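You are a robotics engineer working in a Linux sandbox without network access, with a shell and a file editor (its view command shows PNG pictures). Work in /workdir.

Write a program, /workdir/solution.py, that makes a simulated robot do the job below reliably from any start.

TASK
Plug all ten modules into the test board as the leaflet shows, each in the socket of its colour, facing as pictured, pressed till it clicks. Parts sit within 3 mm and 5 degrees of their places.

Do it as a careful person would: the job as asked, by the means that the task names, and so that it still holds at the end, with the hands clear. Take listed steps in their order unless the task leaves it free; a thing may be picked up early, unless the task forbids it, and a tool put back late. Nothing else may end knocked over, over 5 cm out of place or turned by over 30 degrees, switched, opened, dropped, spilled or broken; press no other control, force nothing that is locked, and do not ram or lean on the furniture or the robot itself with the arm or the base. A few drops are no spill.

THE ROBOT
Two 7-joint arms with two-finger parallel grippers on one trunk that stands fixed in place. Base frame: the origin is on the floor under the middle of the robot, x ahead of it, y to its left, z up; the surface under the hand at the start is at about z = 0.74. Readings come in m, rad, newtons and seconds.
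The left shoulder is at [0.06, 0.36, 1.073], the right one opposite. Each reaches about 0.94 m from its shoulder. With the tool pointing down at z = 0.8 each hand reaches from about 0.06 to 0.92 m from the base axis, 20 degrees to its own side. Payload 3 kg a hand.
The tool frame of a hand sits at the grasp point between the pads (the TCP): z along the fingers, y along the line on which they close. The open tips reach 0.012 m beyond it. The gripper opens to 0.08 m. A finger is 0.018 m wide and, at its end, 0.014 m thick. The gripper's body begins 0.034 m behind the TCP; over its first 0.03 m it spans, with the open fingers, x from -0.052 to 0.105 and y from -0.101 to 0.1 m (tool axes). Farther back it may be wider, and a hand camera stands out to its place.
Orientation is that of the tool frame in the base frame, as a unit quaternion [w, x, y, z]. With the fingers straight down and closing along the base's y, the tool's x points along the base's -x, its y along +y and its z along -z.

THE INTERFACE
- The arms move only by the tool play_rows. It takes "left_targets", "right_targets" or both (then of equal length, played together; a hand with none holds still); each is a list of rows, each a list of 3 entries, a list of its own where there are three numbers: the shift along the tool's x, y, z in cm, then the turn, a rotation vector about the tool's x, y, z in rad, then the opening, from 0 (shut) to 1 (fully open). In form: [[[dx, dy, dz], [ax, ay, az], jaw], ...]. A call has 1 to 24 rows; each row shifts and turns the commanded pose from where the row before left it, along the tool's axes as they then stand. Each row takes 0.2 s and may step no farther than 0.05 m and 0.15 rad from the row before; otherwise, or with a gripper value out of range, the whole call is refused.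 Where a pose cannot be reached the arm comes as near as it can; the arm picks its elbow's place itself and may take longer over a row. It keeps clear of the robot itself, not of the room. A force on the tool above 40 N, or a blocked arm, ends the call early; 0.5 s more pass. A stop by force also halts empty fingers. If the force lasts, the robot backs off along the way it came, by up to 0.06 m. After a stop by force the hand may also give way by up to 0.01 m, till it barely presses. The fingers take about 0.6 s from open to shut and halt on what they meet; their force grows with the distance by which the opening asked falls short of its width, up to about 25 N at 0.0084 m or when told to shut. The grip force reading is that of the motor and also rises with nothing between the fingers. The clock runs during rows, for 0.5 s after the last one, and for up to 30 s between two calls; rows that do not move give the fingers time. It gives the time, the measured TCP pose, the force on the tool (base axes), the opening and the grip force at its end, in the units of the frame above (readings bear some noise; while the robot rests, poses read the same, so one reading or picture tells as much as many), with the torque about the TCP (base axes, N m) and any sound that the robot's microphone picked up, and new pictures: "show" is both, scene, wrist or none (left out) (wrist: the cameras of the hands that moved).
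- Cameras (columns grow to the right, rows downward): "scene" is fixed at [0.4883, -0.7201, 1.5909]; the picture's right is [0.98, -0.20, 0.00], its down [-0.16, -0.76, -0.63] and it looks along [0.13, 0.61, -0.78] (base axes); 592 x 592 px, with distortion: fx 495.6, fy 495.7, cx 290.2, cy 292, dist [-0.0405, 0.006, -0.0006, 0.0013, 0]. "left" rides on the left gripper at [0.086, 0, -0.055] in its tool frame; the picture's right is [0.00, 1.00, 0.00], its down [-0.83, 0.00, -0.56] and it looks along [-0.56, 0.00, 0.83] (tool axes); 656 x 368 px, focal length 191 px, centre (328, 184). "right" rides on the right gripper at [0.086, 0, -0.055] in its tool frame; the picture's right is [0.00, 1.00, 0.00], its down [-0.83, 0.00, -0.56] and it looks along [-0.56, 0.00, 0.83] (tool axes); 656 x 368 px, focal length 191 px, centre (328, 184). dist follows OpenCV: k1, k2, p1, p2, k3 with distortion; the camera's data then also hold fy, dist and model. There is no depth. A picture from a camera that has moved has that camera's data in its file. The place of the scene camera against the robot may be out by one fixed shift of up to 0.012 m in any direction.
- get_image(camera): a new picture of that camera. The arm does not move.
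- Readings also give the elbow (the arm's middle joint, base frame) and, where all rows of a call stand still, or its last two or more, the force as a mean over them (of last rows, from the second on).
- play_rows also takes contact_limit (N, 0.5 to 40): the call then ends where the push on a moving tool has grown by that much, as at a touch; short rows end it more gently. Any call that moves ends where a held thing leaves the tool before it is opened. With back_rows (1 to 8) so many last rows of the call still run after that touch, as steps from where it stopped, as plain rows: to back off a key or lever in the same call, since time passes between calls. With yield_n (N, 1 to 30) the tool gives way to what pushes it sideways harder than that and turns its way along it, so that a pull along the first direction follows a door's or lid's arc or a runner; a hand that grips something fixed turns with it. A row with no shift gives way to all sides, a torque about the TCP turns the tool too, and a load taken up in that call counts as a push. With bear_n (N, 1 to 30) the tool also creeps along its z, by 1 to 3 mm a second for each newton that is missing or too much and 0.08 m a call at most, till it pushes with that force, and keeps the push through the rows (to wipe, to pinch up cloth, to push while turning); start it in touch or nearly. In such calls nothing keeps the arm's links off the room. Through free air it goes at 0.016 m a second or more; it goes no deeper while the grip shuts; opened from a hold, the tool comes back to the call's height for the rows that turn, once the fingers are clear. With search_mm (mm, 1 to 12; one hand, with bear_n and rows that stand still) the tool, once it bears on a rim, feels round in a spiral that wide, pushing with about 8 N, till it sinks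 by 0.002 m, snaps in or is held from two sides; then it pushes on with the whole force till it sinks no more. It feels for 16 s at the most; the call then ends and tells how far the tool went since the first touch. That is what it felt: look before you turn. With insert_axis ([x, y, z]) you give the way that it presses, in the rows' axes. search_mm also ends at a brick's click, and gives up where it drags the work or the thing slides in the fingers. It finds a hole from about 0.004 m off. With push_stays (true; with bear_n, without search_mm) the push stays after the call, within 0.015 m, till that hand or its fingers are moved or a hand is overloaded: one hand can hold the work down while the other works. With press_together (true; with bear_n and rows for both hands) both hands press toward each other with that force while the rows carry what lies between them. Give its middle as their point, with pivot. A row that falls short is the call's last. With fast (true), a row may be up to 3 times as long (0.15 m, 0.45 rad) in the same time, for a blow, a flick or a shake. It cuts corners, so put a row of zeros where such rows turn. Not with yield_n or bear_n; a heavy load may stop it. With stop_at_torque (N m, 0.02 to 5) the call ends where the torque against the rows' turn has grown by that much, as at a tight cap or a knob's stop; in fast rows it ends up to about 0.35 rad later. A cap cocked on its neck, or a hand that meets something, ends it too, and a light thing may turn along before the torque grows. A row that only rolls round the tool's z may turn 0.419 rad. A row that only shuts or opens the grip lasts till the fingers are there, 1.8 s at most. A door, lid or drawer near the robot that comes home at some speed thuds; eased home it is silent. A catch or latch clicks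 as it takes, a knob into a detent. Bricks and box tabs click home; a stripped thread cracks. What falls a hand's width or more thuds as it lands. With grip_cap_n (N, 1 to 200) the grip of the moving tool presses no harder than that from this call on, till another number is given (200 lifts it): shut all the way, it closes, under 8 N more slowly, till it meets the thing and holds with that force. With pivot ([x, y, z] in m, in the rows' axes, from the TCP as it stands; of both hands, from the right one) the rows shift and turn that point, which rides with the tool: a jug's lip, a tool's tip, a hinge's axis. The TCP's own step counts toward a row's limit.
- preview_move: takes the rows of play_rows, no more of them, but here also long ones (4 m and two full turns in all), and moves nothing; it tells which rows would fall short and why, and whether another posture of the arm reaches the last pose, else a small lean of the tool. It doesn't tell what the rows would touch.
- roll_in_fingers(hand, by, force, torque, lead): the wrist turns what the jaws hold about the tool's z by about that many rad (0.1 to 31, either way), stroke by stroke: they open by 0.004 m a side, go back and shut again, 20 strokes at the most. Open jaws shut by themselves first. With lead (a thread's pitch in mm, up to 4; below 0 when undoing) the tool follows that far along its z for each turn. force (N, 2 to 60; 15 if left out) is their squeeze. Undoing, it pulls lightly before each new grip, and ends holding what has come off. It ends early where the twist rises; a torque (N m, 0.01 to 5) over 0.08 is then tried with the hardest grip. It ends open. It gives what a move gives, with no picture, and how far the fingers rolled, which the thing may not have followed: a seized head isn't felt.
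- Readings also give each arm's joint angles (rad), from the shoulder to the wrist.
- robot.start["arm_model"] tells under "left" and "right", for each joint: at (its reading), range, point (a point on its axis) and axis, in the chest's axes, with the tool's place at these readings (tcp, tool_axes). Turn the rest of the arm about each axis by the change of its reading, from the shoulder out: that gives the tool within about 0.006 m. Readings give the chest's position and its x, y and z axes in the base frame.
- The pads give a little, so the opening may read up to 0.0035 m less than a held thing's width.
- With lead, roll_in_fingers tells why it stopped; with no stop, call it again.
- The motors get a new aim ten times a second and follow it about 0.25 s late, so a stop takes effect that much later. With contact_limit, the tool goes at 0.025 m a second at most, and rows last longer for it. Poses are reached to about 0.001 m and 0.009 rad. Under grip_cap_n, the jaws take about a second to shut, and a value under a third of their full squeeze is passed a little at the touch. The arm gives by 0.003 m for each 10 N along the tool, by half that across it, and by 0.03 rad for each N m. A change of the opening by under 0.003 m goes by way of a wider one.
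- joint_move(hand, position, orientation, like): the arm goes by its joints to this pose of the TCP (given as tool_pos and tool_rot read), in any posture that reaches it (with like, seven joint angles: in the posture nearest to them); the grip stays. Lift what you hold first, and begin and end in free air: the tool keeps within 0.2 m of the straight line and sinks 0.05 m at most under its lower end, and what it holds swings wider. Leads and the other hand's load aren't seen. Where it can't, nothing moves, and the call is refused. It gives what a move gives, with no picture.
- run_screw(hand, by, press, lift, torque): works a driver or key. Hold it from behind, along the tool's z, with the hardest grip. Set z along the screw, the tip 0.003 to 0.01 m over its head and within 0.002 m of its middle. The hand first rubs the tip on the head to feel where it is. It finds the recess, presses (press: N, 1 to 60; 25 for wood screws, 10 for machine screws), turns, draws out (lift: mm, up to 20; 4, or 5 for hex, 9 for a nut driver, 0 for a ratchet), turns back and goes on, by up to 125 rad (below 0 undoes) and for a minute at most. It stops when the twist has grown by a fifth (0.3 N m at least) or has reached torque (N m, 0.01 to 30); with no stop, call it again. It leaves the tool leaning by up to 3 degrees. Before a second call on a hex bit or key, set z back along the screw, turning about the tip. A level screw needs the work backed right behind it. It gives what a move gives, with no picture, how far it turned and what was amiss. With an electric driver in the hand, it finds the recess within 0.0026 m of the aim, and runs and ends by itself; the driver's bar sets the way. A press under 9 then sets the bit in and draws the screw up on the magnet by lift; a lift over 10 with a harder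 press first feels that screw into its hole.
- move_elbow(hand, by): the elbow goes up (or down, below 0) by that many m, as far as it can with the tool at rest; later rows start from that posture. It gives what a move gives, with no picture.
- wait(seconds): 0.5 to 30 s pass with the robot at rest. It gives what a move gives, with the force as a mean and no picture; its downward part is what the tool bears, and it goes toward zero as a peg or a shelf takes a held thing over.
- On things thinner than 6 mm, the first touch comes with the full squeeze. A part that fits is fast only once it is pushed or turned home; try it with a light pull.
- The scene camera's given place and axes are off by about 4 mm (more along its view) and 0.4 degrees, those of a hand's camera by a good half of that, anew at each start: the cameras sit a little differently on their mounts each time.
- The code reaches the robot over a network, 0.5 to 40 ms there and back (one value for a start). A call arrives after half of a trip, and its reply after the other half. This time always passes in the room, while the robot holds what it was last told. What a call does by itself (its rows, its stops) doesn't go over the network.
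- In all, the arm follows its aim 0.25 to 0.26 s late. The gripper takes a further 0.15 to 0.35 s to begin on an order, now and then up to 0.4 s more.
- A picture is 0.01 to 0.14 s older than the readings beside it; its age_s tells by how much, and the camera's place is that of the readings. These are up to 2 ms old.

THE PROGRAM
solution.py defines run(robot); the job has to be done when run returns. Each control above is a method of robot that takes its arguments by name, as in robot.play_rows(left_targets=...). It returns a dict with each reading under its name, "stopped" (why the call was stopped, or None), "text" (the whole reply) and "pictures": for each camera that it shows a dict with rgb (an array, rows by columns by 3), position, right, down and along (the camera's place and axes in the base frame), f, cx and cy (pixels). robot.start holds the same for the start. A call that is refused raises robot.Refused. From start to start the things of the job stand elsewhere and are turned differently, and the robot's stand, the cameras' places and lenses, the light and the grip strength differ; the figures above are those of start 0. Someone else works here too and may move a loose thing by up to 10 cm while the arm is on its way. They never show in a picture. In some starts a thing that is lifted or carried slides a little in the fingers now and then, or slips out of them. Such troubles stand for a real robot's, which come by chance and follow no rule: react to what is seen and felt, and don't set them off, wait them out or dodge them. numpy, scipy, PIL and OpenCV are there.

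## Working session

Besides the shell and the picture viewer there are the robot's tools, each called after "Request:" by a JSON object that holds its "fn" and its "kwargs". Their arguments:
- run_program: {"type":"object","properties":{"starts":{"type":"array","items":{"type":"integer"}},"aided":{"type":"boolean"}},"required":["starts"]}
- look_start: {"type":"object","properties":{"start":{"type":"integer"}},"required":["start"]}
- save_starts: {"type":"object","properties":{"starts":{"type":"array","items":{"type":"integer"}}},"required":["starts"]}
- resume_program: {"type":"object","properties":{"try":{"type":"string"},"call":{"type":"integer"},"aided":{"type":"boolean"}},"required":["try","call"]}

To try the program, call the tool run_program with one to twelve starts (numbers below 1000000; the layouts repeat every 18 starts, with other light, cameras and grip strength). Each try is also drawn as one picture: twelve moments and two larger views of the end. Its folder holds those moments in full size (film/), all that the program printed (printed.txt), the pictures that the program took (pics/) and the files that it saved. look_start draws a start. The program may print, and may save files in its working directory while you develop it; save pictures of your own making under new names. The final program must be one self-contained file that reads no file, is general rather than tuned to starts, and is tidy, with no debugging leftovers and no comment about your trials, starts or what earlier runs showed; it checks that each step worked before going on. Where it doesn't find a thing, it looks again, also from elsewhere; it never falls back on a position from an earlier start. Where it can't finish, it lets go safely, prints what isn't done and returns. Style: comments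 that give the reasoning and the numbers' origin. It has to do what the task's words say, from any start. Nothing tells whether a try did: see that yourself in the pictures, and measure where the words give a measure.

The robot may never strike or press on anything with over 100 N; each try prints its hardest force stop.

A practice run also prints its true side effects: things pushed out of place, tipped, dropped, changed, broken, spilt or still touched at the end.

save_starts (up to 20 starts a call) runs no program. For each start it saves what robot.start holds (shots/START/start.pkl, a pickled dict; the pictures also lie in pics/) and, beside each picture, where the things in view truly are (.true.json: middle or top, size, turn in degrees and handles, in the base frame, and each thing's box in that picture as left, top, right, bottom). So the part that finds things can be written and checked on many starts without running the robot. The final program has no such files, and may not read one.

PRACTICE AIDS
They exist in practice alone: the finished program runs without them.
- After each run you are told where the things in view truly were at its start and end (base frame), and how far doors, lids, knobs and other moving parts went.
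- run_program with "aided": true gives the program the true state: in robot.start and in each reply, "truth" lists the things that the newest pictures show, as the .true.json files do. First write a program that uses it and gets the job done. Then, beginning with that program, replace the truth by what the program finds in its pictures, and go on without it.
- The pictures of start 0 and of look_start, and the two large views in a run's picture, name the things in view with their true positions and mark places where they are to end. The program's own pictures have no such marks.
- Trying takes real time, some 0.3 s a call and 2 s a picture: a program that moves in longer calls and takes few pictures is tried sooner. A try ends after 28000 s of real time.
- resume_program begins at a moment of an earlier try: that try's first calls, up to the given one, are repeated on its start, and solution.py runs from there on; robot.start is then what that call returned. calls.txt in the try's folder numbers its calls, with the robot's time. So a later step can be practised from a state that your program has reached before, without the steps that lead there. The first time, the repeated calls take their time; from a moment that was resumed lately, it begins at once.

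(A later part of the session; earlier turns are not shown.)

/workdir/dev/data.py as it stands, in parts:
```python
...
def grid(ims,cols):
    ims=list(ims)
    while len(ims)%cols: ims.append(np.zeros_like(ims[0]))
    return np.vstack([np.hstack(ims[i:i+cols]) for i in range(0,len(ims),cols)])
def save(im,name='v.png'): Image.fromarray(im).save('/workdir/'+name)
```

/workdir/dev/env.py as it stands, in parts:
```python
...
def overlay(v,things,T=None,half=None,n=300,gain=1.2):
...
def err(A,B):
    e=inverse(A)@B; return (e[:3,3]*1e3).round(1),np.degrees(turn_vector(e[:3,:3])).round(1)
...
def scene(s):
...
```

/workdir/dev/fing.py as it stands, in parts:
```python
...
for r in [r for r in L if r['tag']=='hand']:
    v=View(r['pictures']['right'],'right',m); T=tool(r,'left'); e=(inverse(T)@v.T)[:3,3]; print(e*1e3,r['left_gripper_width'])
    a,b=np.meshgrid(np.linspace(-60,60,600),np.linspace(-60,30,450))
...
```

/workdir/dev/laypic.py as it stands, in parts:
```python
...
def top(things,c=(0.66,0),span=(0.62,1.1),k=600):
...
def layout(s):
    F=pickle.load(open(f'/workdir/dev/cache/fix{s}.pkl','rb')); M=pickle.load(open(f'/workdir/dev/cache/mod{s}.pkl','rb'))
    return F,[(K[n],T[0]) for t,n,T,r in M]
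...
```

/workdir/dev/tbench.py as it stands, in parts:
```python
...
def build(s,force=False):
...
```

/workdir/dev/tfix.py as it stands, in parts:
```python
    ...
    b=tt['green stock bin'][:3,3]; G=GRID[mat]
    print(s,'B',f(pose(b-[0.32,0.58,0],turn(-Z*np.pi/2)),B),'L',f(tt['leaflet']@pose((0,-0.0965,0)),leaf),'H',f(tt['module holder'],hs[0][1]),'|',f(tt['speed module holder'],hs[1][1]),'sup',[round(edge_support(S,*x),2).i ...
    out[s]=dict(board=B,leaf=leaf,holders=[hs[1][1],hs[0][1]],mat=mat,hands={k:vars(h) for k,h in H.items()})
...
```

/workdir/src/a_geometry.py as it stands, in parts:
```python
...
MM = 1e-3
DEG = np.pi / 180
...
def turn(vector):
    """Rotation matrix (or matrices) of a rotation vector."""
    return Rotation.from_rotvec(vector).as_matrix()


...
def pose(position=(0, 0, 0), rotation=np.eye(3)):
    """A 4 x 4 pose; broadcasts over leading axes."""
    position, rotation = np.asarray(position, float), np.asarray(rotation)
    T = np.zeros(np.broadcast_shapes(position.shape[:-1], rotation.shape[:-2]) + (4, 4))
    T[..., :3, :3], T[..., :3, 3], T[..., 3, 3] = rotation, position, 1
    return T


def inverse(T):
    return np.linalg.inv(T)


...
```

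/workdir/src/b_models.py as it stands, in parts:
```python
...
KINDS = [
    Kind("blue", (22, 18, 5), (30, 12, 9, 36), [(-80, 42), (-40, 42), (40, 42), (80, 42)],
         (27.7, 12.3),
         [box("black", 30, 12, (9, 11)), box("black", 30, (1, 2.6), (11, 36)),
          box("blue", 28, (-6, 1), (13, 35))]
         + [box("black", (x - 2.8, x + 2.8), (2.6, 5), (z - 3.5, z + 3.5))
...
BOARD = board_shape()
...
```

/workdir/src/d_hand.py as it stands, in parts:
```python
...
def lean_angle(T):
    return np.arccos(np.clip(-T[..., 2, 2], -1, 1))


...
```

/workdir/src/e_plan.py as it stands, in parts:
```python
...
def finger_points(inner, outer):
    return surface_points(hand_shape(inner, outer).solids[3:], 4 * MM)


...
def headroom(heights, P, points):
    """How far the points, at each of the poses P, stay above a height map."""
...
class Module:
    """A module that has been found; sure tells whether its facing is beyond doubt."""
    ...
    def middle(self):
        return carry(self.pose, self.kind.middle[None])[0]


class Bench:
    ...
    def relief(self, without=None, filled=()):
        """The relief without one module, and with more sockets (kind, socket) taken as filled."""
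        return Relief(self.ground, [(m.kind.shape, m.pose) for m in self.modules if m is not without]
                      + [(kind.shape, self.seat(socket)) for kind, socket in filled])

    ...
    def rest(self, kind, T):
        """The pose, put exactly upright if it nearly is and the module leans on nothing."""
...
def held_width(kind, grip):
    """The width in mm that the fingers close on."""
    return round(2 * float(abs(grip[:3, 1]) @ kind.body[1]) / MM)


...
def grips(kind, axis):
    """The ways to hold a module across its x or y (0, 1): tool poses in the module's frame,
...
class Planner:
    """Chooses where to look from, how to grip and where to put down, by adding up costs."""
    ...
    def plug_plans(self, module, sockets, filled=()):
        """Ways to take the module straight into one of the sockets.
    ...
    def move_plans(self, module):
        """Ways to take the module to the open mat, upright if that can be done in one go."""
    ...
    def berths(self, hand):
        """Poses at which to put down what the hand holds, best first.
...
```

View /workdir/v.png

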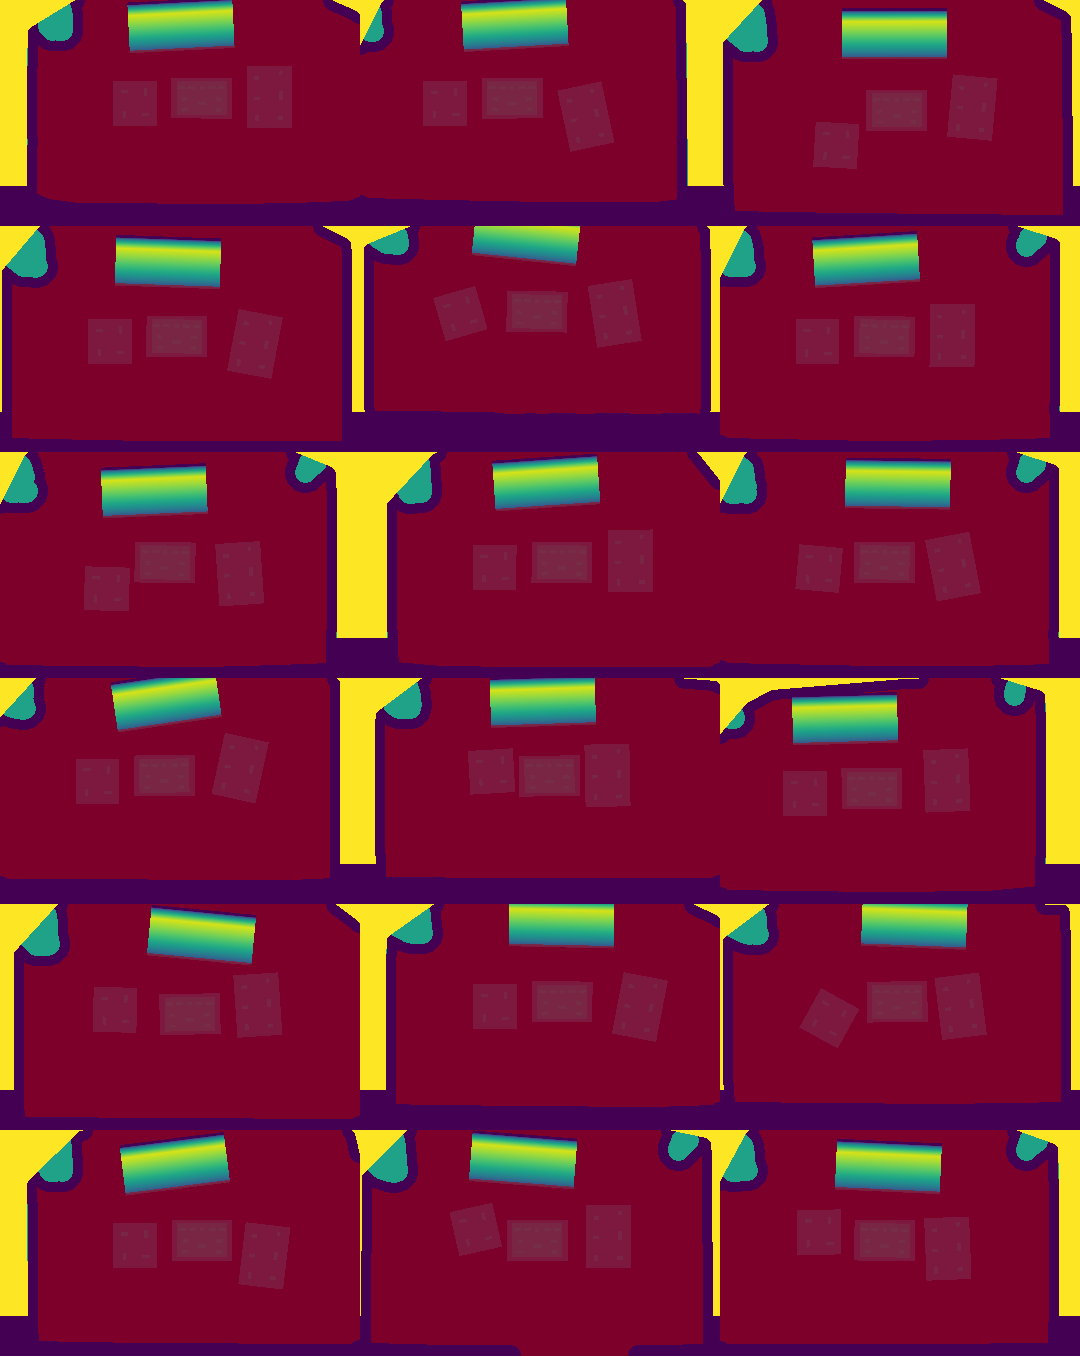

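```bash
cd /workdir/dev; cat > tplan.py <<'EOF'
from tbench import *
from laypic import layout
def desc(p,T):
    P=T@p.grip; 
    return f"{p.hand.side[0]} c{p.cost:.1f} ax{int(abs(p.grip[1,1])>.5)} pitch{lean_angle(p.grip)/DEG:.0f} lean{lean_angle(P)/DEG:.0f} at{(p.grip[:3,3]*1e3).round().astype(int)} o{p.opening-held_width(p.module.kind,p.grip)}"
for s in map(int,sys.argv[1:]):
    d,b,H,sv=build(s); F,M=layout(s); pl=Planner(b,H)
    tt={t['name']:pose(t['centre'][:2]+[0.74],turn(Z*t['yaw']*DEG)) for t in d['things']}
    print('== layout',s%18,'holder err',err(tt['module holder'],b.fixtures[1][1])[0],err(tt['speed module holder'],b.fixtures[2][1])[0])
    for k,T in M: b.modules.append(Module(k,b.rest(k,T),True))
    for m in list(b.modules):
        t0=time.time(); k=m.kind
        filled=[(o,so) for o in KINDS[:KINDS.index(k)] for so in o.sockets]
        ps=pl.plug_plans(m,k.sockets,filled); t1=time.time()
        if ps:
            p=min(ps,key=lambda p:p.cost)
            if p.cost>2.5 or len({p.socket for p in ps})<len(k.sockets): print('  ',k.name,m.middle.round(2),'tilt',round(np.degrees(np.arccos(min(1,m.pose[2,2])))),'PLUG',desc(p,m.pose),len({p.socket for p in ps}),f'{t1-t0:.1f}s')
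            continue
        ps=pl.move_plans(m); t2=time.time()
        if not ps: print('  ',k.name,m.middle.round(2),'NO PLAN'); continue
        p=min(ps,key=lambda p:p.cost); h=p.hand; h.load=m; h.grip=p.grip; b.modules.remove(m); h.reply=dict(h.reply); h.reply[h.side+'_gripper_width']=held_width(k,p.grip)*MM
        B=pl.berths(h); h.load=None; b.modules.append(m)
        print('  ',k.name,m.middle.round(2),'tilt',round(np.degrees(np.arccos(min(1,m.pose[2,2])))),'MOVE',desc(p,m.pose),'->',(B[0][:2,3].round(2),round(B[0][2,2]),round(lean_angle(B[0]@p.grip)/DEG),len(B)) if B else None,f'{t1-t0:.1f}s {t2-t1:.1f}s {time.time()-t2:.1f}s',flush=True)
EOF
(python tplan.py 108 109 110 111 112 113 114 133 116 > /tmp/a.txt 2>&1 & python tplan.py 117 118 119 120 121 122 123 124 125 > /tmp/b.txt 2>&1; wait); cat /tmp/a.txt /tmp/b.txt
```

```text
== layout 0 holder err [-0.7 -0.   0. ] [-1.  -0.2  0. ]
   blue [0.75 0.35 0.76] tilt 0 PLUG l c1.1 ax0 pitch5 lean5 at[ 0 -2 30] o16 3 0.6s
   blue [ 0.85 -0.01  0.75] tilt 88 MOVE r c11.5 ax0 pitch110 lean22 at[ 0 12 14] o16 -> (array([0.54, 0.04]), 0, 20, 8) 0.0s 0.1s 0.2s
   beige [ 0.81 -0.03  0.75] tilt 90 MOVE r c9.3 ax0 pitch110 lean20 at[ 0 -8 16] o16 -> (array([0.5 , 0.04]), 0, 20, 8) 0.2s 0.2s 0.2s
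   black [ 0.91 -0.35  0.76] tilt 0 PLUG r c2.9 ax1 pitch20 lean20 at[ 2  0 32] o16 1 0.3s
   yellow [ 0.82 -0.16  0.75] tilt 90 MOVE r c9.0 ax1 pitch100 lean10 at[ 8  0 16] o16 -> (array([0.52, 0.02]), 0, 10, 8) 0.2s 0.2s 0.2s
== layout 1 holder err [ 0.6 -1.1  0. ] [ 0.7 -0.8  0. ]
   blue [0.61 0.14 0.75] tilt 95 MOVE r c7.1 ax0 pitch70 lean26 at[ 0 10 36] o8 -> (array([0.46, 0.04]), 1, 70, 8) 0.1s 0.2s 0.2s
   beige [0.84 0.04 0.76] tilt 0 MOVE l c2.2 ax1 pitch20 lean20 at[ 6  0 20] o16 -> (array([0.46, 0.04]), 1, 20, 8) 0.0s 0.2s 0.2s
   white [ 0.81 -0.06  0.76] tilt 0 PLUG r c2.9 ax0 pitch15 lean15 at[ 0 -4 26] o16 1 0.1s
   black [ 0.83 -0.19  0.76] tilt 0 PLUG r c3.1 ax1 pitch20 lean20 at[ 2  0 32] o16 1 0.2s
== layout 2 holder err [-0.5 -0.   0. ] [-0.9  0.   0. ]
   blue [0.43 0.14 0.75] tilt 89 MOVE r c3.4 ax0 pitch60 lean29 at[ 0 10 32] o16 -> (array([ 0.42, -0.08]), 1, 60, 8) 0.1s 0.2s 0.2s
   black [ 0.7  -0.2   0.77] tilt 0 PLUG r c2.7 ax1 pitch15 lean15 at[ 0  0 28] o16 1 0.4s
   yellow [ 0.75 -0.41  0.75] tilt 91 MOVE r c5.2 ax0 pitch60 lean31 at[ 0 10 26] o16 -> (array([ 0.42, -0.08]), 1, 60, 8) 0.0s 0.1s 0.2s
== layout 3 holder err [-1.   0.8  0. ] [-1.1  0.4  0. ]
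   purple [ 0.56 -0.07  0.76] tilt 47 PLUG l c2.6 ax1 pitch10 lean37 at[ 0  0 28] o16 1 0.1s
   black [ 0.77 -0.08  0.75] tilt 93 MOVE r c9.2 ax1 pitch95 lean3 at[10  0 22] o16 -> (array([ 0.54, -0.01]), 0, 5, 8) 0.0s 0.1s 0.2s
== layout 4 holder err [-0.9 -1.6  0. ] [0.4 0.1 0. ]
   purple [ 0.84 -0.14  0.76] tilt 0 PLUG r c3.5 ax0 pitch10 lean10 at[ 0  2 28] o16 1 0.1s
== layout 5 holder err [ 0.  -0.8  0. ] [ 0.  -0.3  0. ]
   teal [ 0.59 -0.09  0.76] tilt 90 MOVE r c2.9 ax0 pitch55 lean35 at[ 0 12 24] o16 -> (array([0.5, 0. ]), 1, 55, 8) 0.0s 0.4s 0.2s
== layout 6 holder err [-0.7 -0.3  0. ] [0.1 0.6 0. ]
   black [ 0.81 -0.05  0.76] tilt 0 MOVE r c1.4 ax0 pitch20 lean20 at[ 0  0 30] o8 -> (array([0.44, 0.  ]), 1, 20, 8) 0.1s 0.3s 0.2s
== layout 7 holder err [ 0.4 -0.4  0. ] [ 0.2 -0.5  0. ]
   white [0.71 0.04 0.75] tilt 111 MOVE l c9.7 ax0 pitch100 lean11 at[  0 -12  16] o16 -> (array([0.44, 0.1 ]), 0, 10, 8) 0.0s 0.1s 0.2s
== layout 8 holder err [ 0.1 -0.5  0. ] [ 0.5 -0.4  0. ]
   beige [0.68 0.17 0.76] NO PLAN
== layout 9 holder err [-0.3  2.8  0. ] [ 0.2 -0.5  0. ]
   white [0.85 0.1  0.76] tilt 0 MOVE l c2.6 ax0 pitch25 lean25 at[ 0 -6 24] o16 -> (array([0.48, 0.04]), 1, 25, 8) 0.3s 0.1s 0.2s
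   purple [ 0.83 -0.04  0.76] tilt 0 PLUG r c3.0 ax1 pitch15 lean15 at[-2  0 28] o16 1 0.3s
   black [ 0.73 -0.22  0.75] tilt 95 MOVE r c9.2 ax1 pitch95 lean4 at[10  0 20] o16 -> (array([0.48, 0.02]), 0, 5, 8) 0.2s 0.1s 0.2s
== layout 10 holder err [ 0.9 -0.5  0. ] [3.2 0.4 0. ]
   blue [ 0.85 -0.03  0.76] tilt 0 PLUG r c2.9 ax0 pitch20 lean20 at[ 0 -2 28] o16 4 0.1s
   blue [0.83 0.02 0.76] tilt 0 PLUG r c3.9 ax1 pitch20 lean20 at[-2  0 30] o16 4 0.1s
   purple [ 0.93 -0.32  0.76] tilt 0 MOVE r c3.4 ax1 pitch35 lean35 at[12  0 24] o16 -> (array([0.52, 0.  ]), 1, 35, 8) 0.0s 0.1s 0.2s
   black [ 0.6  -0.15  0.75] tilt 91 MOVE r c3.6 ax0 pitch60 lean31 at[  0 -12  30] o16 -> (array([0.52, 0.  ]), 1, 60, 8) 0.0s 0.2s 0.2s
== layout 11 holder err [-0.8 -1.4  0. ] [-0.9 -0.7  0. ]
   blue [0.77 0.19 0.75] tilt 88 MOVE l c9.5 ax0 pitch90 lean2 at[ 0 10 18] o16 -> (array([ 0.5 , -0.08]), 0, 0, 8) 0.1s 0.1s 0.2s
   blue [0.79 0.3  0.76] tilt 0 PLUG l c4.5 ax1 pitch25 lean25 at[ 2  0 38] o16 2 0.1s
== layout 12 holder err [ 0.6 -0.5  0. ] [ 0.8 -0.3  0. ]
== layout 13 holder err [-0.5 -1.1  0. ] [-0.3 -0.5  0. ]
   blue [ 0.86 -0.08  0.76] tilt 0 PLUG r c3.5 ax1 pitch25 lean25 at[ 2  0 28] o16 4 0.1s
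   blue [0.86 0.09 0.76] tilt 0 MOVE l c2.0 ax0 pitch20 lean20 at[ 0  2 28] o16 -> (array([ 0.52, -0.04]), 1, 20, 8) 0.1s 0.4s 0.2s
   black [ 0.81 -0.1   0.75] tilt 104 MOVE r c9.9 ax0 pitch115 lean11 at[  0 -10  20] o16 -> (array([ 0.48, -0.05]), 0, 25, 8) 0.0s 0.1s 0.2s
== layout 14 holder err [ 0.  -0.1  0. ] [1.1 0.6 0. ]
   beige [ 0.81 -0.03  0.76] tilt 0 MOVE r c2.2 ax0 pitch25 lean25 at[ 0 -4 24] o8 -> (array([0.5, 0. ]), 1, 25, 8) 0.0s 0.2s 0.2s
   yellow [ 0.85 -0.11  0.76] tilt 0 PLUG r c2.7 ax0 pitch10 lean10 at[ 0  4 26] o16 1 0.1s
== layout 15 holder err [-0.  -0.1  0. ] [1.1 0.2 0. ]
   blue [0.66 0.07 0.75] tilt 88 MOVE l c5.1 ax0 pitch55 lean33 at[ 0 12 24] o8 -> (array([0.44, 0.  ]), 1, 55, 8) 0.0s 0.2s 0.2s
   white [ 0.89 -0.37  0.76] tilt 0 PLUG r c2.7 ax0 pitch10 lean10 at[ 0  4 26] o16 1 0.1s
== layout 16 holder err [0.2 0.4 0. ] [-0.2  0.3  0. ]
   white [ 0.95 -0.27  0.76] tilt 0 MOVE r c3.3 ax1 pitch35 lean35 at[-12   0  20] o16 -> (array([0.48, 0.04]), 1, 35, 8) 0.0s 0.1s 0.2s
   purple [ 0.73 -0.13  0.75] NO PLAN
== layout 17 holder err [ 0.1 -0.3  0. ] [-0.2 -0.1  0. ]
   black [ 0.75 -0.18  0.77] tilt 0 PLUG r c3.7 ax1 pitch20 lean20 at[ 0  0 30] o16 1 0.3s
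```

```bash
cd /workdir/dev; cat > dbg1.py <<'EOF'
from tbench import *
from laypic import layout,top
d,b,H,sv=build(116); F,M=layout(116); pl=Planner(b,H)
for k,T in M: b.modules.append(Module(k,b.rest(k,T),True))
m=[m for m in b.modules if m.kind.name=='beige'][0]
print((inverse(b.board)@m.pose).round(3))
ims=[overlay(v,[(m.kind.shape,m.pose)],half=45,n=420) for t,k,vs in scene(116)['mods'] if k.name=='beige' for v in vs]
im=top([(BOARD,b.board),(m.kind.shape,m.pose)],c=m.middle[:2],span=(0.14,0.14),k=3000)
save(grid(ims+[im[:420,:420]],4))
rel=b.relief(m)
for axis in (0,1):
    G,area,off=grips(m.kind,axis); P=m.pose@G; ok=lean_angle(P)<60*DEG; P=P[ok]
    for o in (8,5):
        tips=headroom(rel.tight,P,finger_points(26,26+o)); body=headroom(rel.roomy,P,BODY_POINTS); c=np.minimum(tips,body); i=np.argsort(-c)[:3]
        print(axis,o,(tips[i]*1e3).round(1),(body[i]*1e3).round(1),area[ok][i],(lean_angle(P[i])/DEG).round())
EOF
python dbg1.py
```

```text
[[-0.692  0.566 -0.447 -0.108]
 [-0.721 -0.55   0.42   0.013]
 [-0.008  0.614  0.79   0.007]
 [ 0.     0.     0.     1.   ]]
0 8 [-0.4 -0.4 -0.5] [44.7 44.7 46.2] [72 72 72] [2. 2. 3.]
0 5 [-0.4 -0.4 -0.5] [44.7 44.7 45.7] [72 72 72] [2. 2. 3.]
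1 8 [2. 2. 2.] [-4.3 -4.3 -4.3] [72 72 72] [38. 38. 38.]
1 5 [2.2 2.9 2.9] [-4.3 -4.3 -4.3] [72 72 72] [38. 38. 38.]
```

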